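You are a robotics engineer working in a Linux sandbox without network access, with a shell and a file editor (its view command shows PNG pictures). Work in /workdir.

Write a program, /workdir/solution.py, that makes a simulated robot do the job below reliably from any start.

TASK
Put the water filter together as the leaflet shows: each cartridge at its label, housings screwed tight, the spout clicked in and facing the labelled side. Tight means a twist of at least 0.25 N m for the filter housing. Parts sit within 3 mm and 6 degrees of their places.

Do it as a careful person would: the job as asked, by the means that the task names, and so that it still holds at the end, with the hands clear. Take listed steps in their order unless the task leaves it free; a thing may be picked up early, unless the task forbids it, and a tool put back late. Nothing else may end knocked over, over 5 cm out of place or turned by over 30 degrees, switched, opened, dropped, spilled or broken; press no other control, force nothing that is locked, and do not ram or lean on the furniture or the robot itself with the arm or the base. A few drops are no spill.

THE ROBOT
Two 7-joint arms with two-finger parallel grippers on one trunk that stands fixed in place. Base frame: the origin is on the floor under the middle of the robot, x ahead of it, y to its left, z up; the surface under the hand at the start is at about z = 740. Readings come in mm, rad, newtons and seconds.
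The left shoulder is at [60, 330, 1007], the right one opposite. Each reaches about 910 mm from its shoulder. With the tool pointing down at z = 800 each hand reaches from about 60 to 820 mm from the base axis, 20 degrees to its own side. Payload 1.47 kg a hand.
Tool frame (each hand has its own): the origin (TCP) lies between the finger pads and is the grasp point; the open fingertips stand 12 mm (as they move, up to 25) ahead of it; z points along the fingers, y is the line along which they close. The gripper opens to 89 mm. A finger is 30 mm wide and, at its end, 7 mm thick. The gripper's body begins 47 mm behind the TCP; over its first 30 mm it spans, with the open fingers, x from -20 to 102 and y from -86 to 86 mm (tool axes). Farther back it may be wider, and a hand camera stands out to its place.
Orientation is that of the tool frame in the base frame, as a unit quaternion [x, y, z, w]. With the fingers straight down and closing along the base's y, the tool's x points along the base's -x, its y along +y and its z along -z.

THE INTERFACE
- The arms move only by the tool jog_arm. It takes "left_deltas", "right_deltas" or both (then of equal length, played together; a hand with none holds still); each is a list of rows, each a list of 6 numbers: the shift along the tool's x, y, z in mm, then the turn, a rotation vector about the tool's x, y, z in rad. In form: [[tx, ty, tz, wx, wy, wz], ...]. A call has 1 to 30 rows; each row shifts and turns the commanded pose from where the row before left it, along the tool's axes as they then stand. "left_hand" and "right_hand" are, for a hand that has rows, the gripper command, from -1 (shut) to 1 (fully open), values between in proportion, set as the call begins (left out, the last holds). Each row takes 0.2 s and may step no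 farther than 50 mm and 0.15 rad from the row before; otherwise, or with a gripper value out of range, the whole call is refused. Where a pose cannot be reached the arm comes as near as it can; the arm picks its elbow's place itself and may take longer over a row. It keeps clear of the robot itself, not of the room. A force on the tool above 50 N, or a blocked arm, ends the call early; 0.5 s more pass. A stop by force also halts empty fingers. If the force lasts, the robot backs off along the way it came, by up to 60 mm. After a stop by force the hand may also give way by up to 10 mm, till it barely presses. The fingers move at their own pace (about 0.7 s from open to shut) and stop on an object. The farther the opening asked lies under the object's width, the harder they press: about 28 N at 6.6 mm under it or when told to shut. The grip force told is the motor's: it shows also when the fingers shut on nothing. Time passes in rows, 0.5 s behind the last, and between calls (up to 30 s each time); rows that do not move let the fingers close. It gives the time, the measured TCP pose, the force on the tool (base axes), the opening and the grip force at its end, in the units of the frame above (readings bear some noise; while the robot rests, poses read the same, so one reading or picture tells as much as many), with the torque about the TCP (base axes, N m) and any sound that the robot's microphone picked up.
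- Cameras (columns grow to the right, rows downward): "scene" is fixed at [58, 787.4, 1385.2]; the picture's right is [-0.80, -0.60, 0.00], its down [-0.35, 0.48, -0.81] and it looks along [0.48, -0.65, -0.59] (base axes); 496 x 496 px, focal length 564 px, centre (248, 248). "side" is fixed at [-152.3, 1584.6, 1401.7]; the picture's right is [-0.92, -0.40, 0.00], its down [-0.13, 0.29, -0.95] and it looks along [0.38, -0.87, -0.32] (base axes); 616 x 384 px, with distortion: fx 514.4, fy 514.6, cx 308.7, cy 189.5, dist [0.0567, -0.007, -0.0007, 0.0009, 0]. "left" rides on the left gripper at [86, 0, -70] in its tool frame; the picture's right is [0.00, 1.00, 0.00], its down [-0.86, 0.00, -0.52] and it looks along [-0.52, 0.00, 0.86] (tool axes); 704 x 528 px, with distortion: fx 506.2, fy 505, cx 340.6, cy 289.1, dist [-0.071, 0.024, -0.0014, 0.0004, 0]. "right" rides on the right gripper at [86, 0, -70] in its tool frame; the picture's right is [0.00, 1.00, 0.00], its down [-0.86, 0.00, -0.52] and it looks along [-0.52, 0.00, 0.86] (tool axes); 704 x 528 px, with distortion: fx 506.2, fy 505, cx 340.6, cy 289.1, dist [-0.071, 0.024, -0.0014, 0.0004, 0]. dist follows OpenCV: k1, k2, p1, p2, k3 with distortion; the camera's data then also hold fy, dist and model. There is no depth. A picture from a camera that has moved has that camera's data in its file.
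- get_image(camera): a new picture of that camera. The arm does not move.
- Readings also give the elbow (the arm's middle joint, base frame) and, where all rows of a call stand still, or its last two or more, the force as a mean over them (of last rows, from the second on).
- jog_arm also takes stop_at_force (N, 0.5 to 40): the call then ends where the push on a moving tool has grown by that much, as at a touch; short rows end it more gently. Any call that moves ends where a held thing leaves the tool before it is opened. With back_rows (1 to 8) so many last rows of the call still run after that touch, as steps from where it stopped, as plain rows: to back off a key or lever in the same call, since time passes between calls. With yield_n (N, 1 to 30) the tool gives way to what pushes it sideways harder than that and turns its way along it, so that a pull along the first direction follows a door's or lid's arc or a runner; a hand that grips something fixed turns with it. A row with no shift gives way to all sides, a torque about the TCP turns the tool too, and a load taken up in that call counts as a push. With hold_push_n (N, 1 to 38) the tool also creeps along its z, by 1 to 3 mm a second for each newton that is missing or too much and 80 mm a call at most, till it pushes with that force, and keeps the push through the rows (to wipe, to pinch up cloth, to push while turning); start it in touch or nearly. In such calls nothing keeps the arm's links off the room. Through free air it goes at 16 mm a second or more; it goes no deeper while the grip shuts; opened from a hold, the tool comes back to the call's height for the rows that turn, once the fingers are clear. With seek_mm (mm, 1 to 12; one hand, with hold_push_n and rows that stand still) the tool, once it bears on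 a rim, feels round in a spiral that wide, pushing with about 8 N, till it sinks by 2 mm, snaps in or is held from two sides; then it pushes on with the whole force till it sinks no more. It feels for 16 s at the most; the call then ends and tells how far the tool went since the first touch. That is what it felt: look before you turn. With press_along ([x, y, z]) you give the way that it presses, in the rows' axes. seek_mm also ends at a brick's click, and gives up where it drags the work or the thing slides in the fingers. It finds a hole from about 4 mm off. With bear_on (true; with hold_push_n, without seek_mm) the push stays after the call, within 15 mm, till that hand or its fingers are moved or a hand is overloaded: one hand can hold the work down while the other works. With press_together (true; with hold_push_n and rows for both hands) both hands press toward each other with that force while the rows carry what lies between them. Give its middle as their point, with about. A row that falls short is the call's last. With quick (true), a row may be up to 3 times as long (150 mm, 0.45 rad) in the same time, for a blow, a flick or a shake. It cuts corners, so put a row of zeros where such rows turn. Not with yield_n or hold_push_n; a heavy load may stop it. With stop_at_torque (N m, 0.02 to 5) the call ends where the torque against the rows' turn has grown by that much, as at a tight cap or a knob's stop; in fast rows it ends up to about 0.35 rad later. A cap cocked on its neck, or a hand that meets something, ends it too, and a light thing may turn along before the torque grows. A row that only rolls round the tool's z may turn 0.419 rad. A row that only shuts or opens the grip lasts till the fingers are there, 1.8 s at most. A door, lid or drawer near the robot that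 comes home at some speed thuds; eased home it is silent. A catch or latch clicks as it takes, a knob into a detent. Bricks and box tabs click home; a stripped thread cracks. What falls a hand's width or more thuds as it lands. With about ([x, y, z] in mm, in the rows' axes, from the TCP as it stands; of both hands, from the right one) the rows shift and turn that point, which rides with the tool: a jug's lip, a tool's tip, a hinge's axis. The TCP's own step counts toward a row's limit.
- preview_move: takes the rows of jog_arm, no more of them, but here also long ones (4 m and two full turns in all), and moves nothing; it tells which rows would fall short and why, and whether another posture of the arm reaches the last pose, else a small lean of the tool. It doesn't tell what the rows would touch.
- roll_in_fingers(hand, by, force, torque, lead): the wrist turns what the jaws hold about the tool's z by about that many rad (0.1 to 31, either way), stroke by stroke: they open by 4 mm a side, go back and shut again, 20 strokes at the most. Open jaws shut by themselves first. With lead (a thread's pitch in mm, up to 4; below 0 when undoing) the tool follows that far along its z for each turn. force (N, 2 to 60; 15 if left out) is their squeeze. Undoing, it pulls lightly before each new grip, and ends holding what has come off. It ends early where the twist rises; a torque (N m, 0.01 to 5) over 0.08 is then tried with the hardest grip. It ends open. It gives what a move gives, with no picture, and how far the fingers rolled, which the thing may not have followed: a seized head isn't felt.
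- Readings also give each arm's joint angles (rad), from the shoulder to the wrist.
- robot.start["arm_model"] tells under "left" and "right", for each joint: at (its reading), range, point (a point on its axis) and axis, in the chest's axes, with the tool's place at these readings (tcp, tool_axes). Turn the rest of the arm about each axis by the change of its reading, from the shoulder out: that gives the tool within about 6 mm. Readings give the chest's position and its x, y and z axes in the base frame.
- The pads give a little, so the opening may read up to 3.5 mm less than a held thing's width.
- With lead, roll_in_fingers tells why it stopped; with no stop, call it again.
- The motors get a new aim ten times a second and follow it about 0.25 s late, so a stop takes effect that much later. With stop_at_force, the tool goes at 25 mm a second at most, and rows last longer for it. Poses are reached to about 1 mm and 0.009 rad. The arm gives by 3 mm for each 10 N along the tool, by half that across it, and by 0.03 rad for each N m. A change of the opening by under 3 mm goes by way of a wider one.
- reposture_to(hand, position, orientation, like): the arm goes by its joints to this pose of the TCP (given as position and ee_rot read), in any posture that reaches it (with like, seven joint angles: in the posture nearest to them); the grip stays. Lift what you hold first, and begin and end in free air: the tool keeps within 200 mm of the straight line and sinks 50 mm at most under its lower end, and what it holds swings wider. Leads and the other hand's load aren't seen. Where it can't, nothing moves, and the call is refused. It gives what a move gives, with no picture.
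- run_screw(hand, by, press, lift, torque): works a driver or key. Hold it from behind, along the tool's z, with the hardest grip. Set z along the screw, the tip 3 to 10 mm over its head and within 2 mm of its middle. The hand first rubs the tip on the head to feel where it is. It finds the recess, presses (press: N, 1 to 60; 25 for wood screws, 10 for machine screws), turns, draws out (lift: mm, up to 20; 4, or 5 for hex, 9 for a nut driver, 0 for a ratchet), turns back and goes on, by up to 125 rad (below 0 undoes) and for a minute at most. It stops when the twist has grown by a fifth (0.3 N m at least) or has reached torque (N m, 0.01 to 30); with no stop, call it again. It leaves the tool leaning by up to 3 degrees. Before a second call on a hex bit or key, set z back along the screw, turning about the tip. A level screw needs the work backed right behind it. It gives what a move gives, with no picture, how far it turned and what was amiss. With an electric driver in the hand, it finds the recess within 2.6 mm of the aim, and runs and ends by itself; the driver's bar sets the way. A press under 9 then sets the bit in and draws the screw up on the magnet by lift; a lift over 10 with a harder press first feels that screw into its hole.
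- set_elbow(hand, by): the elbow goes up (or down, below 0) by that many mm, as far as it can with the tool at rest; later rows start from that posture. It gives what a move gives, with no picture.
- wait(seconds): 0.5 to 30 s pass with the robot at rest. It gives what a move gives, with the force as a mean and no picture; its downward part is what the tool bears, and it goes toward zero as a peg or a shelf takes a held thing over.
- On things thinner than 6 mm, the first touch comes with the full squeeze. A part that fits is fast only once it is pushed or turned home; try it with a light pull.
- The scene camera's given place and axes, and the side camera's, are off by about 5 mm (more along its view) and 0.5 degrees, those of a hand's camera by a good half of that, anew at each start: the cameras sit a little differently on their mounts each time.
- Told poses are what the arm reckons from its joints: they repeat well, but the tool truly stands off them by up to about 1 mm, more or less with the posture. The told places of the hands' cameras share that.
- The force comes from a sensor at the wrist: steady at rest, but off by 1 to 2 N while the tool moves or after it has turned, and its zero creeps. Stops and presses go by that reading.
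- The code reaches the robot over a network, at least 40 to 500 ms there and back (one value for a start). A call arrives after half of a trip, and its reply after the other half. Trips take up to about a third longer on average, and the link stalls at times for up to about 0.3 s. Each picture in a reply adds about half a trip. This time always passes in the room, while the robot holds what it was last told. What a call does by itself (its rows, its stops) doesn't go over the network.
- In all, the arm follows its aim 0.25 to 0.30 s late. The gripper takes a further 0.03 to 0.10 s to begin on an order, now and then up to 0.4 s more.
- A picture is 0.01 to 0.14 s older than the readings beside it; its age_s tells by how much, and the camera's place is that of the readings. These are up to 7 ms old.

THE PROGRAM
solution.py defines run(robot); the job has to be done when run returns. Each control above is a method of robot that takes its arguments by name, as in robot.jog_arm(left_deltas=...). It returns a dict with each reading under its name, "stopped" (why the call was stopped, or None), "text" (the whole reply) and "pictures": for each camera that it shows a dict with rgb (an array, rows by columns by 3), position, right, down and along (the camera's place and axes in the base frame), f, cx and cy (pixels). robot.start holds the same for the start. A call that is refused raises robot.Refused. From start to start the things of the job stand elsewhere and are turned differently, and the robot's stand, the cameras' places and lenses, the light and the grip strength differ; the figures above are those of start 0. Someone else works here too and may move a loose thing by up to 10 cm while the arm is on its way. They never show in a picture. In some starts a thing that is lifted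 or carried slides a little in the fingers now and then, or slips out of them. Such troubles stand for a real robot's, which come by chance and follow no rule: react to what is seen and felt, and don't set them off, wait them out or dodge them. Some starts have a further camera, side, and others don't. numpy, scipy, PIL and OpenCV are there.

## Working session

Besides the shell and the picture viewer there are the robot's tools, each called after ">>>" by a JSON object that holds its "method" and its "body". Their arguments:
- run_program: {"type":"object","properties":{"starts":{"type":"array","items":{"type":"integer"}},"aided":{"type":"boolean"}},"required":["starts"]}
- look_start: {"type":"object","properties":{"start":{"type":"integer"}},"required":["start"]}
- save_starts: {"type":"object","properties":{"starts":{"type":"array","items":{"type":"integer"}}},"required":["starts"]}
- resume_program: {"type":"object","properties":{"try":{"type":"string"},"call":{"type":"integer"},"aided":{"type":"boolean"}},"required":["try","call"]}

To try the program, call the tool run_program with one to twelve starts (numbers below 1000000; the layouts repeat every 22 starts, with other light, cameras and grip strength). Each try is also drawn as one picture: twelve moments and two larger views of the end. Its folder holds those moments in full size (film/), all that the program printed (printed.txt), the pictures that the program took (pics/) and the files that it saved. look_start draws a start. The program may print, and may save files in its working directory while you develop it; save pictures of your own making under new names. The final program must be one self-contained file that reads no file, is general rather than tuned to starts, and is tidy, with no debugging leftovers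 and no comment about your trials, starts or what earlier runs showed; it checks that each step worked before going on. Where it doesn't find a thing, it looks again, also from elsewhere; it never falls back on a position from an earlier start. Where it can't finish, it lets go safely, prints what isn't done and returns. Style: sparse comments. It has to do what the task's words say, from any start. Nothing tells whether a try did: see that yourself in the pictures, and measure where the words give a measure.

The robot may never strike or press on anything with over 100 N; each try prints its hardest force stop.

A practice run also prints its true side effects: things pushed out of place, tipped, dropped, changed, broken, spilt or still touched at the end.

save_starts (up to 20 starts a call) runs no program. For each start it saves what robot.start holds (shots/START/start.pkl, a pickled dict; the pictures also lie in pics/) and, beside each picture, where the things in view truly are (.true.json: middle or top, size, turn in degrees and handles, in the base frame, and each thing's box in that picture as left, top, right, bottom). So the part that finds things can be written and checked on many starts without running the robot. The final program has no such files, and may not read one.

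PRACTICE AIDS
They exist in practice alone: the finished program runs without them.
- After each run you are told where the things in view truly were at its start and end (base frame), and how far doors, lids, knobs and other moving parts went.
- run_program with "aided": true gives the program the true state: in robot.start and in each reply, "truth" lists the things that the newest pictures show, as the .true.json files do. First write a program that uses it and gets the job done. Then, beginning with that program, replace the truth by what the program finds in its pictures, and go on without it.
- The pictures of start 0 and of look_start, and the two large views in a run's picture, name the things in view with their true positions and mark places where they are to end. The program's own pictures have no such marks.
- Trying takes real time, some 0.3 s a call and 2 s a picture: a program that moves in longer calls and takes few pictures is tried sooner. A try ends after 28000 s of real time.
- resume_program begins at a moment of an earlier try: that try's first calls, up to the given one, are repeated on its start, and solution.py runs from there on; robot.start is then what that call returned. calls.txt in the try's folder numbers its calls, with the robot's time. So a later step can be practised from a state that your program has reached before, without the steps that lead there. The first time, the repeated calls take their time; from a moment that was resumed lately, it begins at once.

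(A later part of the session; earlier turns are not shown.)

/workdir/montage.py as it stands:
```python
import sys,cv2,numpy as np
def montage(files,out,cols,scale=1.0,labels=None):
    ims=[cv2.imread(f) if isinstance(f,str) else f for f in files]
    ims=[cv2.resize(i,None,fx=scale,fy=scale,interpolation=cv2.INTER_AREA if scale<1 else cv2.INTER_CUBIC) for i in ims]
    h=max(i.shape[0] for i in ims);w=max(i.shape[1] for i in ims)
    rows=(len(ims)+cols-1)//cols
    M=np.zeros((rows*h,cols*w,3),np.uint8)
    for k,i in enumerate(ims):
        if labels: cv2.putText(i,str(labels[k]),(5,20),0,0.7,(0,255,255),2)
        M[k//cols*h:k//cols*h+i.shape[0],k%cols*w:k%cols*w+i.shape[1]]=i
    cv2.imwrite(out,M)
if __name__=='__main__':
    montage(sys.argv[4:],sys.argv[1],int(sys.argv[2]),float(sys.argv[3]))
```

```bash
cd /workdir; cat src/c_*.py src/d_*.py
```

```text
# ---------------------------------------------------------------- vision

OPEN = 88.8


def fingertip(opening):
    """How far the fingertips stand ahead of the TCP; they swing on 55 mm links."""
    return np.sqrt(55**2 - (35.5 - (OPEN - opening) / 2) ** 2) - 30


@cache
def finger_points(opening):
    """Points on the finger at +y, in the tool frame."""
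    sections = ((0, 8), (6, 9), (14, 10), (22, 13), (32, 15), (44, 24), (60, 40))
    return np.vstack([lattice(np.linspace(-15.5, 15.5, 5), (opening / 2, opening / 2 + thick),
                              [fingertip(opening) - back]) for back, thick in sections])


class Fingers:
    """The outline of the open fingers in the hand's own camera."""

    LINES = (((-10, 44.4, 11), (11, 44.4, 11)), ((-14.8, 44.4, 4), (-15.9, 44.4, -10)),
             ((16, 50.8, 9), (16, 50.8, -4)), ((16, 51.7, -9), (16, 51.8, -20)),
             ((14.2, 47.2, 11.2), (14.2, 50, 11.2)))

    def outline(self, eye, spacing):
        lines = [np.multiply(line, (1, side, 1)) for line in self.LINES for side in (1, -1)]
        return (np.vstack([np.linspace(a, b, 8) for a, b in lines]),
                np.repeat([unit(b - a) for a, b in lines], 8, axis=0))


def camera_pose(picture):
    axes = np.c_[picture["right"], picture["down"], picture["along"]]
    return shift(picture["position"]) @ turn(rotvec_of(axes))


class View:
    """A picture of a hand camera, with the poses of the camera and its tool."""

    def __init__(self, picture, pose, tool, opening=None, white=None):
        self.picture, self.pose, self.tool, self.eye = picture, pose, tool, pose[:3, 3]
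        self.focal = np.array([picture["f"], picture.get("fy", picture["f"])])
        self.centre = np.array([picture["cx"], picture["cy"]])
        self.lens = picture.get("dist", np.zeros(5))
        self.rgb = picture["rgb"].astype(np.float32)
        if white is not None:
            self.white = white
        self.open = np.zeros(self.rgb.shape[:2], np.uint8)
        self.open[5:-5, 5:-5] = 1
        for side in () if opening is None else (1, -1):
            finger = self.project(apply(tool, finger_points(opening) * (1, side, 1)))
            hull = cv2.convexHull(finger.astype(np.int32))
            cv2.fillConvexPoly(self.open, hull, 0)
            cv2.polylines(self.open, [hull], True, 0, 9)

    def project(self, points):
        local = (points - self.eye) @ self.pose[:3, :3]
        x, y = np.moveaxis((local[..., :2] / local[..., 2:].clip(1)).clip(-1.5, 1.5), -1, 0)
        k1, k2, p1, p2, k3 = self.lens
        r2 = x * x + y * y
        radial = 1 + r2 * (k1 + r2 * (k2 + r2 * k3)) + 2 * p1 * y + 2 * p2 * x
        return np.stack([x * radial + p2 * r2, y * radial + p1 * r2], -1) * self.focal + self.centre

    def index(self, pixels):
        rows, columns = self.open.shape
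        pixels = np.rint(pixels).astype(int)
        return pixels[..., 1].clip(0, rows - 1), pixels[..., 0].clip(0, columns - 1)

    def unhidden(self, points, things):
        shown = np.ones(len(points), bool)
        for thing in things:
            back = inv(thing.pose)
            shown &= ~thing.shape.hides(apply(back, points), apply(back, self.eye), 1)
        return shown

    def trace(self, shape, pose, spacing, others=()):
        """The shape's visible edge points, with their pixels and their normals in the picture."""
        points, tangents = shape.outline(apply(inv(pose), self.eye), spacing)
        points, tangents = apply(pose, points), tangents @ pose[:3, :3].T
        shown = self.unhidden(points, others)
        points, tangents = points[shown], tangents[shown]
        pixels = self.project(points)
        return points, pixels, unit(self.project(points + 0.1 * tangents) - pixels)[:, ::-1] * (1, -1)

    def cover(self, things):
        """A mask of the pixels that these things take up."""
        mask = np.zeros_like(self.open)
        for thing in things:
            for piece in thing.shape.pieces:
                cv2.fillConvexPoly(mask, cv2.convexHull(self.project(apply(thing.pose, piece)).astype(np.int32)), 1)
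        return cv2.dilate(mask, np.ones((5, 5)))

    @cached_property
    def tones(self):
        red, green, blue = cv2.split(np.log(cv2.GaussianBlur(self.rgb, (0, 0), 1.3) + 4))
        return np.dstack([red - green, blue - green, green])

    @cached_property
    def brightest(self):
        tones = self.tones[::4, ::4][self.rgb[::4, ::4].max(2) < 250]
        return np.median(tones[tones[:, 2] >= np.percentile(tones[:, 2], 85)], 0)

    @cached_property
    def white(self):
        return self.brightest[:2]

    @cached_property
    def colour(self):
        """Logs of red/green, of blue/green and of brightness, each against white."""
        return self.tones - np.float32([*self.white, self.brightest[2]])

    @cached_property
    def slopes(self):
        """Colour gradients at a fine and at a coarse scale."""
        image = np.log(self.rgb + 25)
        return [[cv2.Sobel(cv2.GaussianBlur(image, (0, 0), blur), -1, *d, scale=1 / 8) for d in ((1, 0), (0, 1))]
                for blur in (0.9, 3.5)]

    @cached_property
    def grain(self):
        return max(float(np.median(norm(self.slopes[0][0], axis=2))), 0.003)

    @cached_property
    def edge_maps(self):
        """For eight directions, how surely a sharp edge lies near each pixel."""
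        (gx, gy), (wide_x, wide_y) = self.slopes
        maps = []
        for c, s, _ in ring(16)[:8].astype(np.float32):
            edge = (norm(c * gx + s * gy, axis=2) - 1.5 * norm(c * gy - s * gx, axis=2)
                    - 0.7 * norm(c * wide_x + s * wide_y, axis=2))
            edge = cv2.blur(edge.clip(0), (3, 3))
            edge = edge**2 / (edge**2 + (1.5 * self.grain) ** 2)
            maps.append(cv2.blur(cv2.dilate(edge, np.ones((3, 3))), (5, 5)))
        return np.array(maps)

    @cached_property
    def busy(self):
        """A mask of the pixels that have an edge nearby."""
        return self.open * cv2.dilate(self.open * (self.edge_maps.max(0) > 0.4), np.ones((81, 81)))

    def shows_edges(self, outline):
        """Whether an edge crosses the convex patch with this outline."""
        patch = cv2.fillConvexPoly(0 * self.open, self.project(outline).astype(np.int32), 1) * self.open > 0
        return bool(np.mean(self.edge_maps.max(0)[patch] > 0.5) > 0.04)

    def edge_profiles(self, pixels, normals, offsets):
        """The strength of edges that cross each normal, at the given offsets along it."""
        at = (pixels[:, None] + normals[:, None] * offsets[:, None]).astype(np.float32)
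        sideways = (normals[:, None, ::-1] * (1.5, -1.5)).astype(np.float32)
        gx, gy = (sum(cv2.remap(g, at + k * sideways, None, cv2.INTER_CUBIC) for k in (-1, 0, 1)) / 3
                  for g in self.slopes[0])
        c, s = normals.T[:, :, None, None]
        strength = norm(c * gx + s * gy, axis=2) - 1.5 * norm(c * gy - s * gx, axis=2)
        return strength.clip(0) / self.grain * self.open[self.index(at)]


def freedom(shifts, turns=(0, 0, 0), frame=np.eye(4)):
    """Twists that span the given play (mm, degrees) along and about the axes of frame."""
    twists = np.diag(np.r_[shifts, np.multiply(turns, DEG)]) @ np.kron(np.eye(2), frame[:3, :3].T)
    return twists[twists.any(1)]


def fit(shape, pose, views, play, pivot, others=(), focus=None):
    """Moves pose within play until the outline lies on edges; also gives the share of it that does."""
    rng = np.random.default_rng(0)
    start, state, share = pose, np.zeros(len(play)), 0.0
    for scope in (1, 0.25, 0, 0):
        traces = []
        for view in views:
            points, pixels, normals = view.trace(shape, pose, 2, others)
            shown = view.open[view.index(pixels)] > 0
            moves = play[:, None, :3] + np.cross(play[:, None, 3:], points - pivot - state @ play[:, :3])
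            gains = 100 * ((view.project(points + 0.01 * moves) - pixels) * normals).sum(2).T
            if shown.any():
                traces.append((view, points[shown], pixels[shown], normals[shown], gains[shown]))
        if sum(len(t[1]) for t in traces) < 20:
            return pose, 0.0
        points, gains = np.vstack([t[1] for t in traces]), np.vstack([t[4] for t in traces])
        span = int(min(70, 4 + 1.5 * scope * norm(gains, axis=1).max()))
        offsets = np.arange(-span, span + 0.25, 0.5)
        strength = np.vstack([t[0].edge_profiles(t[2], t[3], offsets) for t in traces])
        peaks = np.where(strength >= maximum_filter1d(strength, 7), strength, 0)
        peaks = (peaks - 1.5).clip(0) / (peaks + 3)
        peaks[:, [0, -1]] = 0
        rows = np.arange(len(points))
        weight = np.ones(len(points)) if focus is None else np.where(norm((points - focus)[:, :2], axis=1) < 35, 1, 0.2)

        step, spread = np.zeros(len(play)), 0.6 * scope
        while scope:
            blur = max(1.5, 0.3 * spread * np.median(norm(gains, axis=1)))
            near = gaussian_filter1d(maximum_filter1d(peaks, int(blur) | 1), blur)
            tries = step + spread * np.vstack([0 * step, rng.normal(size=(1200, len(play)))])
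            at = np.rint(2 * (tries @ gains.T + span)).astype(int).clip(0, len(offsets) - 1)
            step = tries[np.argmax(near[rows, at] @ weight / (1 + 0.03 * ((state + tries) ** 2).sum(1)))]
            spread *= 0.5
            if spread * np.median(norm(gains, axis=1)) < 0.6:
                break

        at = np.argmax(peaks * np.exp(-((offsets - (gains @ step)[:, None]) / 2) ** 2), 1).clip(1, len(offsets) - 2)
        before, top, after = (strength[rows, at + k] for k in (-1, 0, 1))
        seen = offsets[at] + (0.25 * (after - before) / (2 * top - before - after).clip(1e-6)).clip(-0.25, 0.25)
        for _ in range(5):
            trust = 0.3 * weight * peaks[rows, at] / (1 + ((seen - gains @ step) / 1.5) ** 2) ** 2
            step = np.linalg.solve((gains.T * trust) @ gains + 4 * np.eye(len(play)), gains.T @ (trust * seen) - 4 * state)
        share = np.average((abs(seen - gains @ step) < 1.5) & (peaks[rows, at] > 0.15), weights=weight)
        state = state + step
        twist = state @ play
        pose = shift(twist[:3]) @ turn(twist[3:], pivot) @ start
    return pose, share


def scan(kind, rests, views, low, high, floor, known):
    """Scored poses, best first, at which a part of this kind may rest between two corners of the table."""
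    pitch, tile = 4, 15
    xs, ys = (np.arange(low[i], high[i], pitch) for i in (0, 1))
    places = lattice(xs, ys, [0])
    places[:, 2] = floor(places)
    places = places.reshape(len(xs), len(ys), 3)
    tints = [kind.tint(*cv2.split(view.colour)) * (view.busy > view.cover(known)) * 1.0 for view in views]

    @cache
    def tinted_at(height):
        spots = [view.index(view.project(places + height * Z)) for view in views]
        return (sum(tint[at] for tint, at in zip(tints, spots))
                / (0.2 + sum(view.open[at] for view, at in zip(views, spots))))

    found = []
    for rest in rests:
        tinted = np.mean([np.roll(tinted_at(round(z)), (-round(x / pitch), -round(y / pitch)), (0, 1))
                          for x, y, z in apply(rest, kind.core)], 0)
        for i, j in product(range(0, len(xs), tile), range(0, len(ys), tile)):
            window = np.s_[i:i + tile, j:j + tile]
            likely = tinted[window] > 0.3
            if not likely.any():
                continue
            here = places[window][likely]
            pose, moves = shift(here.mean(0)) @ rest, here - here.mean(0)
            edged, shown = 0, 0.3
            for view in views:
                if view.open[view.index(view.project(apply(pose, kind.core)))].any():
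                    points, _, normals = view.trace(kind.shape, pose, 8)
                    way = np.rint(heading(normals.T) * 8 / np.pi).astype(int) % 8
                    at = view.index(view.project(points + moves[:, None]))
                    edged = edged + (view.edge_maps[(way, *at)] * view.open[at]).mean(1)
                    shown = shown + view.open[at].mean(1)
            score = edged / shown * np.sqrt(tinted[window][likely])
            found.append((score.max(), shift(here[score.argmax()]) @ rest))
    return sorted(found, key=lambda f: -f[0])


# ---------------------------------------------------------------- parts


@dataclass
class Hold:
    """A grip on a point of a part: so far behind the fingertips, across this width, asking for this opening."""
    point: tuple
    bite: float
    width: float
    asked: float = 0

    @property
    def opening(self):
        return self.width + 18


@dataclass(eq=False)
class Kind:
    name: str
    shape: Shape
    middle: float
    core: list  # points that show its tint
    tint: callable
    rests: list  # ways to rest on the floor, upright first
    holds: list
    side_holds: list = ()
    seat: float = 0  # height of its foot over the base's foot when it is put in
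    entry: float = 0  # height over the seat at which it is still free
    slack: float = 3.5
    yaws: range = range(0, 360, 5)
    proof: float = 0.42  # share of its outline that must be seen


def rest(middle, tilt, height):
    return shift(height * Z) @ turn(tilt * DEG * Y) @ shift(-middle * Z)


def is_dark(red, blue, light):
    return (light < -0.75) & (red > -0.11) & (red < 0.3)


def is_pale(red, blue, light):
    return (red > -0.08) & (red < 0.25) & (red - blue > -0.04) & (light > -1)


def is_glassy(red, blue, light):
    return (blue - red > 0) | (red < -0.08)


def is_orange(red, blue, light):
    return (red > 0.22) & (red - blue > 0.45)


def is_dark_spot(red, blue, light, size=51):
    return (light < -0.85) & (light < cv2.morphologyEx(light, cv2.MORPH_CLOSE, np.ones((size, size))) - 0.45)


def is_by_dark_line(red, blue, light):
    return cv2.dilate(is_dark_spot(red, blue, light, 25).astype(np.uint8), np.ones((5, 5))) > 0


def cartridge(name, tint):
    return Kind(name + " cartridge", CARTRIDGE, 52.5, lattice((-9, 9), (-9, 9), (15, 50, 85)), tint,
                rests=[UPRIGHT, rest(52.5, 90, 20.7)], yaws=range(0, 180, 6), seat=50, entry=30,
                holds=[Hold((0, 0, 79), 24, 41.5), Hold((0, 0, 92), 15, 41.5)],
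                side_holds=[Hold((0, 0, 76), 10, 41.5)])


UPRIGHT = np.eye(4)
SEALS = Kind("seal", SEAL, 2, 27 * ring(12) + 2 * Z, is_by_dark_line,
             rests=[shift(8 * Z), UPRIGHT], seat=32, entry=32, slack=10, proof=0.55,
             holds=[Hold((0, 0, 2), 4.5, 58, 54)])
SEDIMENT = cartridge("sediment", is_pale)
CARBON = cartridge("carbon", is_dark)
MINERAL = cartridge("mineral", is_orange)
BUNGS = Kind("bung", BUNG, 14, np.vstack([10 * ring(4) + 14 * Z, 22 * Z]), lambda red, blue, light: blue - red > 0.35,
             rests=[UPRIGHT, rest(14, 60, 15.5), rest(14, 127, 15)], yaws=range(0, 360, 20),
             seat=143, entry=24, holds=[Hold((0, 0, 23), 4.5, 13.9)], side_holds=[Hold((0, 0, 14), 4.5, 33.5)])
HOUSINGS = Kind("housing", HOUSING, 70, np.outer((35, 55, 75, 95), Z), is_glassy,
                rests=[UPRIGHT, rest(70, 90, 29.3)], yaws=range(0, 180, 5), seat=45.5, entry=138,
                holds=[Hold((0, 0, 122), 22, 58.8), Hold((0, 0, 132), 12, 58.8)],
                side_holds=[Hold((0, 0, 100), 17, 57)])
SPOUTS = Kind("spout", SPOUT, 100, [(75, 0, 139)], is_dark_spot, rests=[shift((-75, 0, 3))], proof=0.33,
              seat=34, entry=32, holds=[Hold((46, 0, 182), 24, 10.5)])
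BASES = Kind("base", BASE, 35, [(x, -48, 16) for x in BOSSES], lambda *colour: 3 * is_orange(*colour),
             rests=[UPRIGHT], yaws=range(-150, -29, 2), holds=[])


@dataclass(eq=False)
class Thing:
    shape: Shape
    pose: np.ndarray
    kind: Kind = None

    @property
    def foot(self):
        return self.pose[:3, 3]

    @property
    def axis(self):
        return self.pose[:3, 2]

    @property
    def middle(self):
        return apply(self.pose, self.kind.middle * Z)

    @property
    def skin(self):
        return apply(self.pose, self.shape.skin)

    @property
    def upright(self):
        return self.axis[2] > 0.9

    @property
    def spins(self):
        """Whether it is the same however it is turned about the vertical."""
        return abs(self.axis[2]) > 0.99 and self.kind not in (SPOUTS, BASES)

    @property
    def yaw(self):
        return heading(self.pose[:3, 1]) - np.pi / 2

    def play(self, across, up):
        """The ways in which a resting thing may differ from where it is taken to be."""
        sway = (0, 0, 0) if self.spins else {SPOUTS: (1.5, 1.5, 5), BASES: (0, 0, across / 5)}.get(self.kind, (0, 3, 5))
        return freedom((across, across, up), sway, turn(self.yaw * Z))

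    def next_rest(self):
        """The way of resting that is one step nearer to upright."""
        now = np.argmin([abs(way[2, 2] - self.axis[2]) for way in self.kind.rests])
        return self.kind.rests[max(now - 1, 0)]

    def tinted(self, views, others):
        """Whether it shows its colour; a housing has that of whatever is behind it."""
        seen = []
        for view in views if self.kind not in (HOUSINGS, BASES, SPOUTS) else ():
            core = apply(self.pose, self.kind.core)
            at = view.index(view.project(core[view.unhidden(core, others)]))
            seen += list(self.kind.tint(*cv2.split(view.colour))[at][view.open[at] > 0])
        return not seen or np.mean(seen) > 0.35

    def flipped(self):
        """The same thing, lying with its ends swapped."""
        pose = turn((self.yaw + np.pi) * Z) @ min(self.kind.rests, key=lambda way: abs(way[2, 2] + self.axis[2]))
        return replace(self, pose=shift(self.middle - apply(pose, self.kind.middle * Z)) @ pose)

    def distance(self, points):
        return self.shape.distance(apply(inv(self.pose), points))

    def overlaps(self, other):
        return norm(self.middle - other.middle) < 25 or min(self.distance(other.skin).min(),
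                                                            other.distance(self.skin).min()) < -6
```

```bash
cd /workdir; cat src/e_*.py src/f_*.py
```

```text
# ---------------------------------------------------------------- arms

DOWN = np.diag([-1.0, 1, -1, 1])
MOUNT = shift((86, 0, -70)) @ turn((-0.426, -0.426, 1.5291))
UPPER_ARM, FOREARM, FULL_REACH = 297.7, 351.2, 640
ROLL_LIMIT = 2.75
Posture = namedtuple("Posture", "wrist elbow roll bend")


def tool_pose(at, yaw, lean=0.0):
    """Fingers down, turned by yaw; a positive lean lowers the camera's side."""
    return shift(at) @ turn(yaw * Z) @ turn(-lean * Y) @ DOWN


def at_height(pose, height):
    return shift((height - pose[2, 3]) * Z) @ pose


def jaw_points(opening):
    return np.vstack([finger_points(opening), finger_points(opening) * (1, -1, 1)])


@cache
def body_points(opening):
    """Points on the hand behind its fingers, with some room to spare, in the tool frame."""
    knuckles = max(62, 48 + opening / 2)
    return np.vstack([lattice((-25, 0, 25), np.linspace(-knuckles, knuckles, 7), (-44, -80)),
                      lattice((62, 85, 108), (-30, 0, 30), [-42]),
                      lattice((50, 85, 122), (-30, 0, 30), (-75, -110)),
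                      lattice([-85], (-28, 28), (-95, -150))]
                     + [ring(10) * (46, 58, 0) - back * Z for back in range(75, 300, 36)])


class Arm:
    def __init__(self, robot, name, scene):
        self.robot, self.name, self.scene = robot, name, scene
        self.side = 1 if name == "left" else -1
        self.shoulder = np.array([60, 330 * self.side, 1007.0])
        self.mount, self.white = MOUNT, None
        self.biases = [np.zeros(3)]
        self.reading, self.model = robot.start, robot.start["arm_model"][name]
        self.aim = self.pose

    @property
    def pose(self):
        position = self.reading[self.name + "_position"] + np.median(self.biases, 0)
        return shift(position) @ turn(Rotation.from_quat(self.reading[self.name + "_ee_rot"]).as_rotvec())

    @property
    def opening(self):
        return self.reading[self.name + "_opening"]

    @property
    def angles(self):
        return np.array(self.reading[self.name + "_joint angles"])

    def look(self):
        picture = self.robot.get_image(camera=self.name)["pictures"][self.name]
        tool = camera_pose(picture) @ inv(MOUNT)
        self.biases.append(tool[:3, 3] - self.reading[self.name + "_position"])
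        return View(picture, tool @ self.mount, tool, self.opening, self.white)

    def calibrate(self, views):
        """Finds how the camera sits from the open fingers in its views, and gives the views anew."""
        close = [View(view.picture, MOUNT, np.eye(4)) for view in views]
        error, share = fit(Fingers(), np.eye(4), close, freedom((4, 4, 7), (0.5, 0.5, 0.5), MOUNT), MOUNT[:3, 3])
        if share > 0.4:
            self.mount = inv(error) @ MOUNT
        self.white = np.median([view.white for view in views], 0)
        return [View(view.picture, view.tool @ self.mount, view.tool, OPEN, self.white) for view in views]

    def posture(self, pose):
        """How the arm stands for a tool pose, with its elbow up."""
        along = pose[:3, 2]
        neck = pose[:3, 3] - 247 * along - self.shoulder
        hinge = unit(cross(Z, pose[:3, 3] - 120 * along - self.shoulder))
        for _ in range(3):
            outward = unit(cross(along, hinge))
            wrist = neck - 76 * outward
            span = norm(wrist)
            rise = np.arcsin(wrist[2] / span) + np.arccos(
                np.clip((UPPER_ARM**2 + span**2 - FOREARM**2) / (2 * UPPER_ARM * span), -1, 1))
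            elbow = UPPER_ARM * (np.cos(rise) * unit(wrist * (1, 1, 0)) + np.sin(rise) * Z)
            across = unit(cross(Z, wrist))
            hinge = cross(unit(wrist - elbow + 0.226 * cross(across, wrist - elbow)), along)
            hinge *= np.sign(unit(hinge) @ across + 0.35)
        roll = np.arctan2(cross(pose[:3, 0], outward) @ along, pose[:3, 0] @ outward)
        return Posture(wrist + self.shoulder, elbow + self.shoulder, roll, norm(hinge))

    def strain(self, pose):
        """Near 0 for an easy pose, more toward the arm's limits, and infinite beyond them."""
        wrist, _, roll, bend = self.posture(pose)
        span, near = norm(wrist - self.shoulder), norm((wrist - self.shoulder)[:2])
        if span > FULL_REACH or near < 150 or wrist[0] < 150 or abs(roll) > ROLL_LIMIT:
            return np.inf
        excess = (span - 610) / 15, (240 - near) / 30, (abs(roll) - 2.3) * 3, (0.5 - bend) * 8
        return sum(max(0, e) for e in excess) + 0.05 * abs(roll)

    def within_reach(self, pose):
        """The pose, moved toward or away from the shoulder as far as the arm needs it."""
        for _ in range(30):
            wrist = self.posture(pose).wrist - self.shoulder
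            if norm(wrist) < FULL_REACH and norm(wrist[:2]) > 150:
                break
            pose = shift(unit(wrist * (1, 1, 0)) * (-8 if norm(wrist[:2]) > 150 else 8)) @ pose
        return pose

    def sweep(self, start, end, step=45):
        """Poses that lead straight from start to end, turning the way that the wrist allows."""
        swing = np.cross(start[:3, 2], end[:3, 2])
        swing = unit(swing) * np.arctan2(norm(swing), start[:3, 2] @ end[:3, 2])
        twist = rotvec_of(inv(turn(swing) @ start) @ end)[2]
        way = end[:3, 3] - start[:3, 3]

        def between(twist, parts):
            return [shift(t * way) @ turn(t * swing, start[:3, 3]) @ start @ turn(t * twist * Z) for t in parts]

        def winding(twist):
            return abs(np.unwrap([self.posture(pose).roll for pose in between(twist, np.linspace(0, 1, 7))])).max()

        if abs(twist) + norm(swing) > 0.15 or norm(way[:2]) > 40:
            twist = min((twist, twist - np.copysign(2 * np.pi, twist), twist + np.copysign(2 * np.pi, twist)),
                        key=lambda t: max(winding(t), 3.0))
        pace = max(norm(way) / step, np.hypot(twist, norm(swing)) / 0.14)
        strides = np.r_[0.4, np.ones(int(pace + 0.2)), 0.4] if pace > 1 else np.ones(1)
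        return between(twist, np.cumsum(strides) / strides.sum())

    def rows(self, start, poses):
        steps = [inv(a) @ b for a, b in zip([start] + poses, poses)]
        return [np.r_[step[:3, 3], rotvec_of(step)].tolist() for step in steps]

    def path(self, waypoints, step=45):
        return [pose for a, b in zip([self.aim] + waypoints, waypoints) for pose in self.sweep(a, b, step)]

    def can_follow(self, waypoints):
        """Whether the joints get along the waypoints calmly, and the arm stays clear of the robot."""
        path, angles = self.path(waypoints), self.angles
        low, high = np.transpose(self.model["range"])
        for pose in path:
            before, angles = angles, self.follow(angles, pose)
            if abs(angles - before).max() > 0.5 or min((angles - low).min(), (high - angles).min()) < 0.05:
                return False
        picked = [path[i] for i in np.unique(np.linspace(0, len(path) - 1, 30).astype(int))]
        try:
            return "short" not in self.robot.preview_move(**{self.name + "_deltas": self.rows(self.aim, picked)})["text"]
        except self.robot.Refused:
            return False

    def chain(self, angles):
        """The tool's pose, its Jacobian (in metres) and the elbow at these joint angles."""
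        model, pose, axes, points = self.model, shift(self.robot.start["chest position"]), [], []
        for change, axis, point in zip(angles - model["at"], np.array(model["axis"]), np.array(model["point"])):
            axes.append(pose[:3, :3] @ axis)
            points.append(apply(pose, point))
            pose = pose @ turn(change * axis, point)
        tool = pose @ shift(model["tcp"]) @ turn(rotvec_of(np.transpose(model["tool_axes"])))
        return tool, np.c_[np.cross(axes, tool[:3, 3] - points) / 1000, axes].T, points[3]

    def follow(self, angles, pose):
        """The joint angles at a pose nearby, reached with the least motion as the arm does it."""
        for _ in range(3):
            tool, jacobian, _ = self.chain(angles)
            error = np.r_[(pose - tool)[:3, 3] / 1000, rotvec_of(pose @ inv(tool))]
            angles = angles + 0.8 * jacobian.T @ np.linalg.solve(jacobian @ jacobian.T + 1e-4 * np.eye(6), error)
        return angles

    def awkwardness(self, angles, path):
        """0 if all along the path the elbow stays up and off the wall, and the joints off their stops."""
        worst = 0
        for pose in path:
            angles = self.follow(angles, pose)
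            elbow = self.chain(angles)[2]
            astray = max(norm(elbow - self.posture(pose).elbow) / 20 - 7, *(10 * abs(angles[::2]) - (24, 12, 24, 27)))
            worst = max(worst, 2 * (self.scene.wall + 85 - elbow[1]), min(astray, 20))
        return worst

    def place_elbow(self, path):
        """Swings the elbow, with the tool at rest, to where it suits the path ahead."""
        options = [(self.awkwardness(self.angles, path) - 2, [])]
        for way in np.outer((1, -1), np.linalg.svd(self.chain(self.angles)[1])[2][-1]) if options[0][0] > 0 else ():
            swing = [self.angles]
            while len(swing) < 12 and abs(swing[-1]).max() < 3:
                idle = np.linalg.svd(self.chain(swing[-1])[1])[2][-1]
                way = idle * np.sign(idle @ way)
                swing.append(self.follow(swing[-1] + 0.5 * way, self.pose))
                if abs(swing[-1]).max() < 3:
                    options.append((self.awkwardness(swing[-1], [self.pose] + path) + 0.2 * len(swing), swing[1:]))
        awkwardness, swing = min(options, key=lambda option: option[0])
        if awkwardness > 50:
            raise Setback(f"there is no room for the {self.name} elbow")
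        for angles in swing:
            self.reading = self.robot.reposture_to(hand=self.name, position=self.reading[self.name + "_position"],
                                                   orientation=self.reading[self.name + "_ee_rot"], like=angles.tolist())
            self.aim = self.pose

    def jog(self, rows, opening=None, **options):
        """Plays rows and tells why they were stopped, if they were."""
        if opening is not None:
            options[self.name + "_hand"] = float(np.clip(2 * opening / OPEN - 1, -1, 1))
        for first in range(0, len(rows), 30):
            batch = rows[first:first + 30]
            self.reading = self.robot.jog_arm(**{self.name + "_deltas": batch}, **options)
            for row in batch:
                self.aim = self.aim @ shift(row[:3]) @ turn(row[3:])
            error = inv(self.aim) @ self.pose
            if self.reading["stopped"] or norm(error[:3, 3]) > 3 or norm(rotvec_of(error)) > 0.02:
                self.aim = self.pose
            else:
                self.aim = self.aim @ shift(0.3 * error[:3, 3]) @ turn(0.3 * rotvec_of(error))
            if self.reading["stopped"]:
                return self.reading["stopped"]
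        return None

    def move(self, *waypoints, opening=None, step=45):
        stopped = self.jog(self.rows(self.aim, self.path(list(waypoints), step)), opening)
        if stopped or norm((self.pose - waypoints[-1])[:3, 3]) > 15:
            raise Setback(f"the {self.name} arm did not get where it was sent ({stopped or 'out of reach'})")

    def cruise(self, *waypoints, opening=None, then=()):
        """A long move through free air, with the elbow placed for it and for the poses that follow."""
        self.place_elbow(self.path([*waypoints, *then]))
        self.move(*waypoints, opening=opening)

    def feel(self, goal, force=5, step=5):
        """Goes slowly toward goal and tells whether it touched something on the way."""
        return bool(self.jog(self.rows(self.aim, self.path([goal], step)), stop_at_force=force))

    def settle(self, goal, point=np.zeros(3)):
        """Goes to goal, and trims until a point that rides with the tool is well placed."""
        self.move(goal, step=15)
        for _ in range(2):
            error = apply(goal, point) - apply(self.pose, point)
            if norm(error[:2]) < 0.8:
                break
            self.move(shift(0.7 * error) @ self.aim)

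    def screw(self, angle, torque, pitch):
        """Turns what stands between the fingers, and tells whether it came to that torque."""
        self.reading = self.robot.roll_in_fingers(hand=self.name, by=angle, force=25, torque=torque, lead=pitch)
        self.aim = self.pose
        return "torque asked for" in (self.reading["stopped"] or "")

    def unwind(self):
        excess = self.angles[6] - np.clip(self.angles[6], -2.2, 2.2)
        if excess:
            self.jog([[0, 0, 0, 0, 0, -excess / 6]] * 6)

    def grip(self, opening):
        self.jog([[0.0] * 6], opening)


# ---------------------------------------------------------------- the scene

TABLE, TABLE_HALF_WIDTH = 740, 595


class Scene:
    """What lies where, as last seen."""

    def __init__(self):
        self.base = self.board = None
        self.loose = []

    @property
    def wall(self):
        """The y of the wall at the table's right end."""
        return self.board.foot[1] - TABLE_HALF_WIDTH if self.board else -np.inf

    def floor(self, points):
        if self.board is None:
            return np.full(len(points), TABLE + BOARD.slab[2])
        on_board = (abs(apply(inv(self.board.pose), points)[:, :2]) < BOARD.slab[:2]).all(1)
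        return TABLE + BOARD.slab[2] * on_board

    def backdrop(self, points):
        """The height of the leaflet, which leans back behind the board, or else of the floor."""
        along, behind, _ = apply(inv(self.board.pose), points).T
        return self.floor(points) + (abs(along) < 225) * (1.4 * (behind - 158)).clip(0, 280)

    def ceiling(self, points, margin, part=None):
        """The height of what stands under each point, save part; loose things are taken as wider by margin."""
        height = self.backdrop(points)
        for thing in self.others(part):
            skin = thing.skin
            near = cdist(points[:, :2], skin[:, :2]) < (22 if thing is self.base else margin)
            height = np.maximum(height, (near * skin[:, 2]).max(1)) if near.any() else height
        return height

    def crowding(self, arm, pose, opening, part=None):
        """0 for a hand in free air, more the closer it comes to things, and infinite if it might touch them."""
        wrist, elbow = arm.posture(pose)[:2]
        joints = np.linspace(wrist, elbow, 5)[:3, None] + 60 * np.vstack([ring(8), -Z])
        body = np.vstack([apply(pose, body_points(opening)), *joints])
        hand = np.vstack([body, apply(pose, jaw_points(opening))])
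        gaps = [10 * (hand[:, 2] - self.backdrop(hand)).min(), hand[:, 1].min() - self.wall - 15,
                self.base.distance(body).min() - 4, 3 * self.base.distance(hand).min() - 4]
        gaps += [4 * thing.distance(body).min() if thing is part else thing.distance(hand).min() - 5
                 for thing in self.loose if norm((thing.middle - pose[:3, 3])[:2]) < 330]
        return np.exp(np.divide(gaps, -10)).sum() * 3 if min(gaps) > 0 else np.inf

    def free_spots(self, part):
        """Level places with room around them, the best for this part first."""
        spots = apply(self.board.pose, lattice(np.arange(-400, 401, 40), np.arange(-310, 30, 40), [0]))
        spots[:, 2] = self.floor(spots)
        level = np.all([self.floor(spots + 42 * way) == spots[:, 2] for way in ring(8)], 0)
        room = np.min([thing.distance(spots + 15 * Z) for thing in self.loose + [self.base] if thing is not part], 0)
        merit = room.clip(0, 120) - 0.15 * norm(spots - part.middle, axis=1)
        return [spots[i] for i in np.argsort(-merit) if level[i] and room[i] > 55]

    def others(self, thing):
        return [other for other in self.loose + [self.base] if other and other is not thing]

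    def find(self, kind, views, count):
        """Up to count things of this kind that are not known yet."""
        if kind is BASES:
            area = (380, -350), (760, 450)
        else:
            area = (215, self.wall + 15), self.board.foot + (155, TABLE_HALF_WIDTH - 10, 0)
        known = self.others(self.base if kind is BASES else None)
        rated, found, sure = [], [], []
        for way in kind.rests[:2]:
            tried = []
            rests = [way] if Thing(kind.shape, way, kind).spins else [turn(yaw * DEG * Z) @ way for yaw in kind.yaws]
            for score, pose in scan(kind, rests, views, *area, self.floor, known + sure) if len(sure) < count else ():
                part = Thing(kind.shape, pose, kind)
                if len(tried) > count + 5 or score < 0.12:
                    break
                if all(norm(part.middle - middle) > 22 for middle in tried):
                    tried.append(part.middle)
                    part.pose, share = fit(kind.shape, pose, views, part.play(5, 1), part.middle, known)
                    on_top = (part.skin[:, 2] - self.backdrop(part.skin)).min() > -12
                    if share > kind.proof and on_top and part.tinted(views, known):
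                        rated.append((score * share, share, part))
            found, sure = [], []
            for _, share, part in sorted(rated, key=lambda entry: -entry[0]):
                if len(found) < count and not any(map(part.overlaps, known + found)):
                    found.append(part)
                    sure += [part] * bool(share > 0.6)
        return found

    def find_base(self, views):
        for base in self.find(BASES, views, 1):
            self.base = self.base or base
            self.base.pose = base.pose
            if self.board is None:
                guess = at_height(base.pose @ shift(20 * Y), TABLE)
                self.board = Thing(BOARD, fit(BOARD, guess, views, freedom((10, 10, 0), (0, 0, 1)), base.foot)[0])
            return True
        return False

    def read_labels(self, views):
        """The cartridge that belongs on each boss: its label has its colour."""
        colours = []
        for x in BOSSES:
            label = apply(self.base.pose, lattice(np.arange(x - 28, x + 29, 4), [-48], np.arange(8, 25, 2)))
            facing = [view for view in views if apply(inv(self.base.pose), view.eye)[1] < -150]
            spots = [view.index(view.project(label)) for view in facing]
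            seen = [view.colour[at][(view.open > view.cover(self.loose))[at]] for view, at in zip(facing, spots)]
            if sum(map(len, seen)) < 40:
                return None
            colours.append(np.median(np.vstack(seen), 0))
        red, blue, light = np.transpose(colours)
        orange = np.argmax(red - blue)
        black = min((i for i in range(3) if i != orange), key=lambda i: light[i])
        return [MINERAL if i == orange else CARBON if i == black else SEDIMENT for i in range(3)]

    def refit(self, thing, views, play, focus=None, also=()):
        """Updates where a thing is; tells whether it was seen, or gives None if it is out of sight."""
        others = self.others(thing) + list(also)
        whole = len(views[0].trace(thing.shape, thing.pose, 4)[0])
        shown = max(view.open[view.index(view.trace(thing.shape, thing.pose, 4, others)[1])].sum() for view in views)
        if shown < (0.4 if focus is None else 0.1) * whole:
            return None
        pose, share = fit(thing.shape, thing.pose, views, play, thing.middle if focus is None else focus, others, focus)
        seen = bool(share > thing.kind.proof and Thing(thing.shape, pose, thing.kind).tinted(views, others))
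        if seen:
            thing.pose = pose
        return seen

    def track(self, thing, view, play, **options):
        """Like refit, but looks more widely if the thing is not close to where it was."""
        return self.refit(thing, [view], play, **options) or self.refit(thing, [view], 2.5 * play, **options)
```

```bash
cd /workdir; cat src/g_*.py; cat dry.py; cat findtest.py; cat dev.py ed.py truth.py py
```

```text
# ---------------------------------------------------------------- planning

HIGH, LIFT = 1090, 50
LEANS = np.array([0, 4, -4, 8, -8, 12, -12, 16, -16]) * DEG
SIDE_LEANS = np.array([2, 8, 14, 20, 26, 32, 38, 44, 50]) * DEG


@dataclass
class Plan:
    cost: float
    arm: Arm
    part: Thing
    hold: Hold
    held: np.ndarray  # the part's pose in the tool frame
    take: np.ndarray  # the tool's poses where it grips and where it lets go
    give: np.ndarray = None

    @property
    def load(self):
        return apply(self.held, self.part.shape.skin)


def cheapest(plans):
    return min((plan for plan in plans if plan and plan.cost < np.inf), key=lambda plan: plan.cost, default=None)


def spun(pose, about):
    return [turn(yaw * DEG * Z, about) @ pose for yaw in range(0, 360, 15)]


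class Planner:
    def __init__(self, scene, arms):
        self.scene, self.arms = scene, arms

    def parking(self, arm):
        return tool_pose((340, max(450 * arm.side, self.scene.wall + 190), HIGH), 55 * DEG * arm.side, -14 * DEG)

    def lifted(self, pose, opening, load=(), part=None, margin=35):
        """The pose, raised until the hand and its load pass over everything but part."""
        points = apply(pose, np.vstack([jaw_points(opening), body_points(opening), np.reshape(load, (-1, 3))]))
        return shift(max(0, (self.scene.ceiling(points, margin, part) + 32 - points[:, 2]).max()) * Z) @ pose

    def route(self, arm, start, goal, *hand):
        """Waypoints that lead up from start, across, and end over goal."""
        start, goal = self.lifted(start, *hand), self.lifted(goal, *hand)
        across = arm.sweep(start, goal)[:-1]
        heights = [self.lifted(pose, *hand, margin=120)[2, 3] for pose in across]
        heights = [min(max(heights[:i + 1]), max(heights[i:])) for i in range(len(across))]
        across = [arm.within_reach(at_height(pose, height)) for pose, height in zip(across, heights)]
        return [arm.within_reach(self.lifted(pose, *hand)) for pose in (start, *across, goal)]

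    def effort(self, arm, pose):
        other = self.parking(self.arms[arm is self.arms[0]])[:2, 3]
        apart = min(norm(apply(pose, back * Z)[:2] - other) for back in (0, -250))
        return arm.strain(pose) if apart > 250 else np.inf

    def rated(self, arm, poses, opening, part=None, load=(), count=3):
        """The few easiest of these tool poses, each after its cost."""
        costs = np.array([self.effort(arm, pose) + 2 * (1 + pose[2, 2]) ** 2 for pose in poses])
        for i in np.flatnonzero(costs < np.inf):
            costs[i] += self.scene.crowding(arm, poses[i], opening, part)
        rated = []
        for i in np.argsort(costs):
            if costs[i] < np.inf and len(rated) < count:
                cost = costs[i] + self.effort(arm, self.lifted(shift(LIFT * Z) @ poses[i], opening, load, part=part))
                rated += [(cost, poses[i])] if cost < np.inf else []
        return sorted(rated, key=lambda entry: entry[0])

    def workable(self, plan):
        there = self.route(plan.arm, plan.arm.aim, plan.take, plan.hold.opening)
        onward = self.route(plan.arm, shift(LIFT * Z) @ plan.take, plan.give, plan.hold.opening, plan.load, plan.part)
        return plan.arm.can_follow([*there, plan.take, *onward, plan.give])

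    def grasps(self, part):
        """Ways to take a part, the cheapest first."""
        kind, plans = part.kind, []
        if part.upright:
            styles = product([part], kind.holds, (0, np.pi) if kind is SPOUTS else [0], LEANS)
        else:
            ways = [part, part.flipped()] if part.shape is CARTRIDGE else [part]
            styles = [(way, hold, facing, lean if facing else -lean)
                      for way, hold, facing, lean in product(ways, kind.side_holds, (0, np.pi), SIDE_LEANS)]
        for (way, hold, facing, lean), arm in product(styles, self.arms):
            point = apply(way.pose, hold.point)
            take = tool_pose(point, way.yaw + facing, lean) @ shift((hold.bite - fingertip(hold.width)) * Z)
            held, takes = inv(take) @ way.pose, spun(take, point) if part.spins else [take]
            if kind is SEALS:  # the fingers must miss the rails that it lies on
                takes = [take for take in takes if abs(take[:3, 1] @ self.scene.board.pose[:3, 0]) > 0.82]
            extra = 5 * abs(lean) + facing + 2 * kind.holds.index(hold) if part.upright else 0
            plans += [Plan(cost + extra, arm, part, hold, held, take)
                      for cost, take in self.rated(arm, takes, hold.opening, part, apply(held, part.shape.skin))[:1]]
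        return sorted(plans, key=lambda plan: plan.cost)

    def delivery(self, grasps, goal):
        """The cheapest of these grasps that also brings its part to goal."""
        best = None
        for plan in grasps:
            if best and best.cost <= plan.cost:
                break
            give = shift(plan.part.kind.slack * Z) @ goal @ inv(plan.held)
            gives = [give] if plan.part.kind is SPOUTS else spun(give, goal[:3, 3])
            for cost, give in self.rated(plan.arm, gives, plan.hold.opening, plan.part, plan.load, 5):
                option = replace(plan, cost=plan.cost + cost, give=give)
                if cheapest([best, option]) is option and (plan.part.upright or self.workable(option)):
                    best = option
        return best

    def relocation(self, part, seat=None):
        """A plan to set a part down more nearly upright, on a free spot from which it can go on to its seat."""
        was, plans = part.pose, []
        grasps = [plan for plan in self.grasps(part) if part.upright or self.workable(replace(plan, give=plan.take))]
        for spot in self.scene.free_spots(part) if grasps else ():
            if seat is not None and not any(300 < norm((spot - arm.shoulder)[:2]) < 630
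                                            and norm((seat[:3, 3] - arm.shoulder)[:2]) < 660 for arm in self.arms):
                continue
            plan = self.delivery(grasps, shift(spot) @ part.next_rest())
            if plan:
                part.pose = at_height(plan.give @ plan.held, spot[2] + part.next_rest()[2, 3])
                onward = self.grasps(part)
                onward = self.delivery(onward, seat) if part.upright and seat is not None else cheapest(onward)
                part.pose = was
                plans += [replace(plan, cost=plan.cost + onward.cost)] if onward else []
            if len(plans) == 3:
                break
        return cheapest(plans)

    def viewpoint(self, point, bearing):
        """An arm and a pose from which its camera sees a point, from as near to that bearing as can be."""
        for off, distance, lean, arm in product((0, 25, -25, 50, -50, 90, -90), (230, 300, 370), (10, 0, -12), self.arms):
            pose = tool_pose(point, bearing + np.pi + off * DEG, lean * DEG) @ shift(-apply(MOUNT, distance * Z))
            if self.effort(arm, pose) + self.scene.crowding(arm, pose, OPEN) < 4 and self.lifted(pose, OPEN)[2, 3] < pose[2, 3] + 1:
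                return arm, pose
        raise Setback("no arm gets a view of that place")


"""planner dry run: kinematic robot, perfect vision"""
import dev,sys
from dev import *
from truth import things
def truth_things(T):
    out=[]
    for t in T:
        c=np.array(t['centre'],float); n=t['name']
        kind={'housing seal':SEALS,'sediment cartridge':SEDIMENT,'carbon cartridge':CARBON,'mineral cartridge':MINERAL,'cartridge bung':BUNGS,'filter housing':HOUSINGS,'filter spout':SPOUTS}.get(n)
        if not kind: continue
        if kind is SPOUTS: pose=shift((c[0],c[1],751.5))@turn((t['yaw']-90)*DEG*Z)@shift(-36*X)
        else:
            tilt=t.get('tilt',0); tilt=tilt if tilt>10 else 0
            pose=shift(c)@turn((t['yaw']+(90 if kind is not BUNGS else 0))*DEG*Z)@turn(tilt*DEG*Y)@shift(-{SEALS:2,BUNGS:15,HOUSINGS:72}.get(kind,52.5)*Z)
            if not tilt: pose[:3,:3]=np.eye(3)
            else: pose[2,3]+=0.7
        out.append(Thing(kind.shape,pose,kind))
    return out
class Fake:
    class Refused(Exception): pass
    def __init__(s,n):
        s.start=pickle.load(open(f'shots/{n}/start.pkl','rb')); s.r=dict(s.start); s.wallmin=999; s.rep=0; s.t=0
    def put(s,h,q):
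        a=s.arms[h]; T,_,e=a.chain(q)
        s.r=dict(s.r); s.r[h+'_joint angles']=q; s.r[h+'_position']=T[:3,3]; s.r[h+'_ee_rot']=Rotation.from_matrix(T[:3,:3]).as_quat(); s.r['stopped']=None
        rg=np.array(s.start['arm_model'][h]['range'])
        if ((q<rg[:,0])|(q>rg[:,1])).any(): s.notes.add(f'LIMIT{h[0]}{np.argmax((q<rg[:,0])|(q>rg[:,1]))+1}')
        s.wallmin=min(s.wallmin,e[1]-a.scene.wall)
    def jog_arm(s,**k):
        h='left' if 'left_deltas' in k else 'right'; a=s.arms[h]; q=np.array(s.r[h+'_joint angles']); g=a.aim
        for row in k[h+'_deltas']:
            assert norm(row[:3])<=50 and (norm(row[3:])<=0.15 or norm(row[:5])==0),row
            g=g@shift(row[:3])@turn(row[3:]); q=a.follow(a.follow(q,g),g); s.put(h,q); s.t+=0.2
            if norm((a.chain(q)[0]-g)[:3,3])>5: s.notes.add('SHORT')
        s.t+=0.7
        if h+'_hand' in k: s.r[h+'_opening']=(k[h+'_hand']+1)*OPEN/2
        return s.r
    def reposture_to(s,hand,like,**k): s.put(hand,np.array(like)); s.rep+=1; return s.r
    def preview_move(s,**k): return dict(text='ok')
    def roll_in_fingers(s,**k): return dict(s.r,stopped='torque asked for')
def ang(T):
    yaw=heading(T[:3,1])-np.pi/2; L=inv(turn(yaw*Z))@T
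    return f'{round(yaw/DEG)%360}/{round(np.arctan2(L[0,2],-L[2,2])/DEG)}'
if __name__=='__main__':
  for n in map(int,sys.argv[1:]):
    r=Fake(n%22); job=Job(r); r.arms={a.name:a for a in job.arms}; r.notes=set(); sc=job.scene
    T=[t for k in (n%22,n%22+22) if k<40 for t in things(k)]; T=list({(t['name'],tuple(np.round(np.array(t['centre'])/8))):t for t in T}.values())
    by=[t for t in T if t['name']=='filter base'][0]['centre'][1]
    sc.base=Thing(BASE,shift((593,by,748.5))@turn(-np.pi/2*Z),BASES); sc.board=Thing(BOARD,shift((613,by,740))@turn(-np.pi/2*Z))
    sc.loose=[]
    for t in truth_things(T):
        if all(norm(t.middle-o.middle)>10 for o in sc.loose): sc.loose.append(t)
    rng=np.random.default_rng(n)
    for t in sc.loose if n>=22 else ():
        if t.kind not in (SEALS,SPOUTS) and rng.random()<0.5:
            was=t.pose; t.pose=shift(np.r_[rng.uniform(-70,70,2),0])@was; t.pose=shift((sc.floor(t.middle[None])-sc.floor(was[None,:3,3]))*Z)@t.pose
            if min(o.distance(t.skin).min() for o in sc.others(t))<20 or t.middle[0]>740 or (t.middle[0]>660 and abs(t.middle[1]-by)<170): t.pose=was
    Arm.look=lambda s:None; Arm.calibrate=lambda s,v:v; sc.track=sc.refit=lambda *a,**k:True
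    job.sight_load=lambda v:None; job.confirm=lambda *a:None; job.check_grip=lambda:None
    def tell(part):
        for b in ((90,180,270) if part.kind is BUNGS else (0,)): job.view_of(part.middle+(72*X if part.kind is HOUSINGS else 0),(part.yaw if part.kind is BUNGS else 0)+b*DEG)
    job.tell_ends=tell
    def click(step): a=job.carrying.arm; job.release(); return a
    job.click=click
    op=job.pick; out=[]
    def pick(plan):
        out.append(f"{plan.part.kind.name[:3]}{'' if plan.part.upright else '~'}:{plan.arm.name[0]}{plan.cost:.0f}"+(f"({ang(plan.take)}>{ang(plan.give)})" if plan.cost>5 or not plan.part.upright else '')); op(plan)
    job.pick=pick
    t0=time.time(); nl=len(sc.loose)
    try:
        [a.unwind() for a in job.arms]; job.look_around()
        for step in job.steps:
            job.perform(step)
            if r.notes: out.append('!'+','.join(r.notes)); r.notes=set()
        job.free_hands()
    except Setback as e: out.append('FAIL '+str(e))
    print(n,by,nl,*out,'| wall',round(r.wallmin),'rep',r.rep,'cpu',round(time.time()-t0),flush=True)
import dev
from dev import *
from truth import things
import montage, sys
class R: pass
def load(f):
    d=pickle.load(open(f+'/survey.pkl','rb'))
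    s=int(f.split('start')[1])
    pics=d[0] if isinstance(d,tuple) else d
    r=R(); r.start=d[1] if isinstance(d,tuple) else pickle.load(open(f'shots/{s}/start.pkl','rb'))
    sc=Scene(); views=[]
    for h in HANDS:
        a=Arm(r,h,sc)
        views+=a.calibrate([View(p,camera_pose(p),camera_pose(p)@inv(MOUNT),OPEN) for hh,p in pics if hh==h])
    return s,sc,views
def err(p,T):
    kind=p.kind
    m=p.middle+(p.pose[:3,0]*36 if kind is SPOUTS else 0)
    c=[t for t in T if kind.name.split()[0] in t['name'] and (kind is not HOUSINGS or 'seal' not in t['name'])]
    t=min(c,key=lambda t:norm(t['centre']-m)) if c else None
    return (m-t['centre']).round(1) if t else m
if __name__=='__main__':
  ofit=dev.fit
  for f in sys.argv[1:]:
    s,sc,views=load(f); T=things(s%22)
    def lfit(shape,pose,vs,play,pivot,*a):
        p,sh=ofit(shape,pose,vs,play,pivot,*a)
        if shape is not BOARD and isinstance(shape,Shape):
            e=err(Thing(shape,p,kind),T)
            L.append(('T' if norm(e)<12 else 'f')+str(int(sh*100))+'/'+str(int(100*sys._getframe(1).f_locals['score']))+(':%d'%(100*kind.tint(*np.vstack([v.colour[v.open*v.cover([Thing(shape,p,kind)])>0] for v in vs]).T).mean()) if shape is CARTRIDGE else str(p[:2,3].round())+str(round(Thing(shape,p).yaw/DEG)) if shape is SPOUT else '')) if sh>0.36 or norm(e)<12 else 0
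        return p,sh
    dev.fit=lfit
    t0=time.time(); kind=BASES; L=[]
    sc.find_base(views[:1])
    print(s,'base',sc.base.foot,sc.base.yaw/DEG,'board',sc.board.foot,[k.name[:3] for k in sc.read_labels(views)],round(time.time()-t0,1),*L); L=[]
    for kind,n in ((BUNGS,3),(HOUSINGS,3),(MINERAL,1),(CARBON,1),(SEALS,3),(SEDIMENT,1),(SPOUTS,1)):
        t0=time.time()
        f=sc.find(kind,views,n); sc.loose+=f
        print('  ',kind.name[:8],'ok ' if len(f)==n and all(norm(err(p,T))<12 for p in f) else 'BAD',round(time.time()-t0),'s',*L,[round(np.degrees(np.arccos(p.axis[2]))) for p in f if not p.upright] or '',round(f[0].yaw/DEG) if kind is SPOUTS and f else ''); L=[]
    montage.montage([draw(v,[(t.shape,t.pose) for t in sc.loose+[sc.base,sc.board]]) for v in views],'tmp/m.png',4,0.6)
import glob as _g
for _f in sorted(_g.glob('/workdir/src/[a-y]_*.py')): exec(compile(open(_f).read(),_f,'exec'))
import pickle, time
np.set_printoptions(precision=2, suppress=True, linewidth=200)
def draw(view, items, img=None):
    I = view.rgb[..., ::-1].astype(np.uint8).copy() if img is None else img
    for shape, pose, *c in items:
        for p in view.trace(shape, pose, 3)[1]:
            cv2.circle(I, (int(p[0] * 16), int(p[1] * 16)), 12, c[0] if c else (0, 0, 255), -1, cv2.LINE_AA, 4)
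    return I
def sub(f,a,b):
    f='/workdir/src/'+f if '/' not in f else f
    s=open(f).read(); assert s.count(a)==1,(f,a,s.count(a)); open(f,'w').write(s.replace(a,b))
def cut(f,start,end,new):
    f='/workdir/src/'+f if '/' not in f else f
    s=open(f).read(); assert s.count(start)==1,(f,start,s.count(start)); i=s.index(start); j=s.index(end,i+1) if end else len(s); open(f,'w').write(s[:i]+new+s[j:])
import json,glob
def things(s):
    T={}
    for f in sorted(glob.glob(f'shots/{s}/pics/*.true.json')):
        for t in json.load(open(f))['things']:
            T[(t['name'],tuple(t.get('centre',t.get('top',[]))))]=t
    return sorted(T.values(),key=lambda t:(t['name'],t['centre'][1]))
#!/bin/bash
cd /workdir; rm -f tmp/m.png; PYTHONPATH=/workdir:$PYTHONPATH exec python3 "$@"
```

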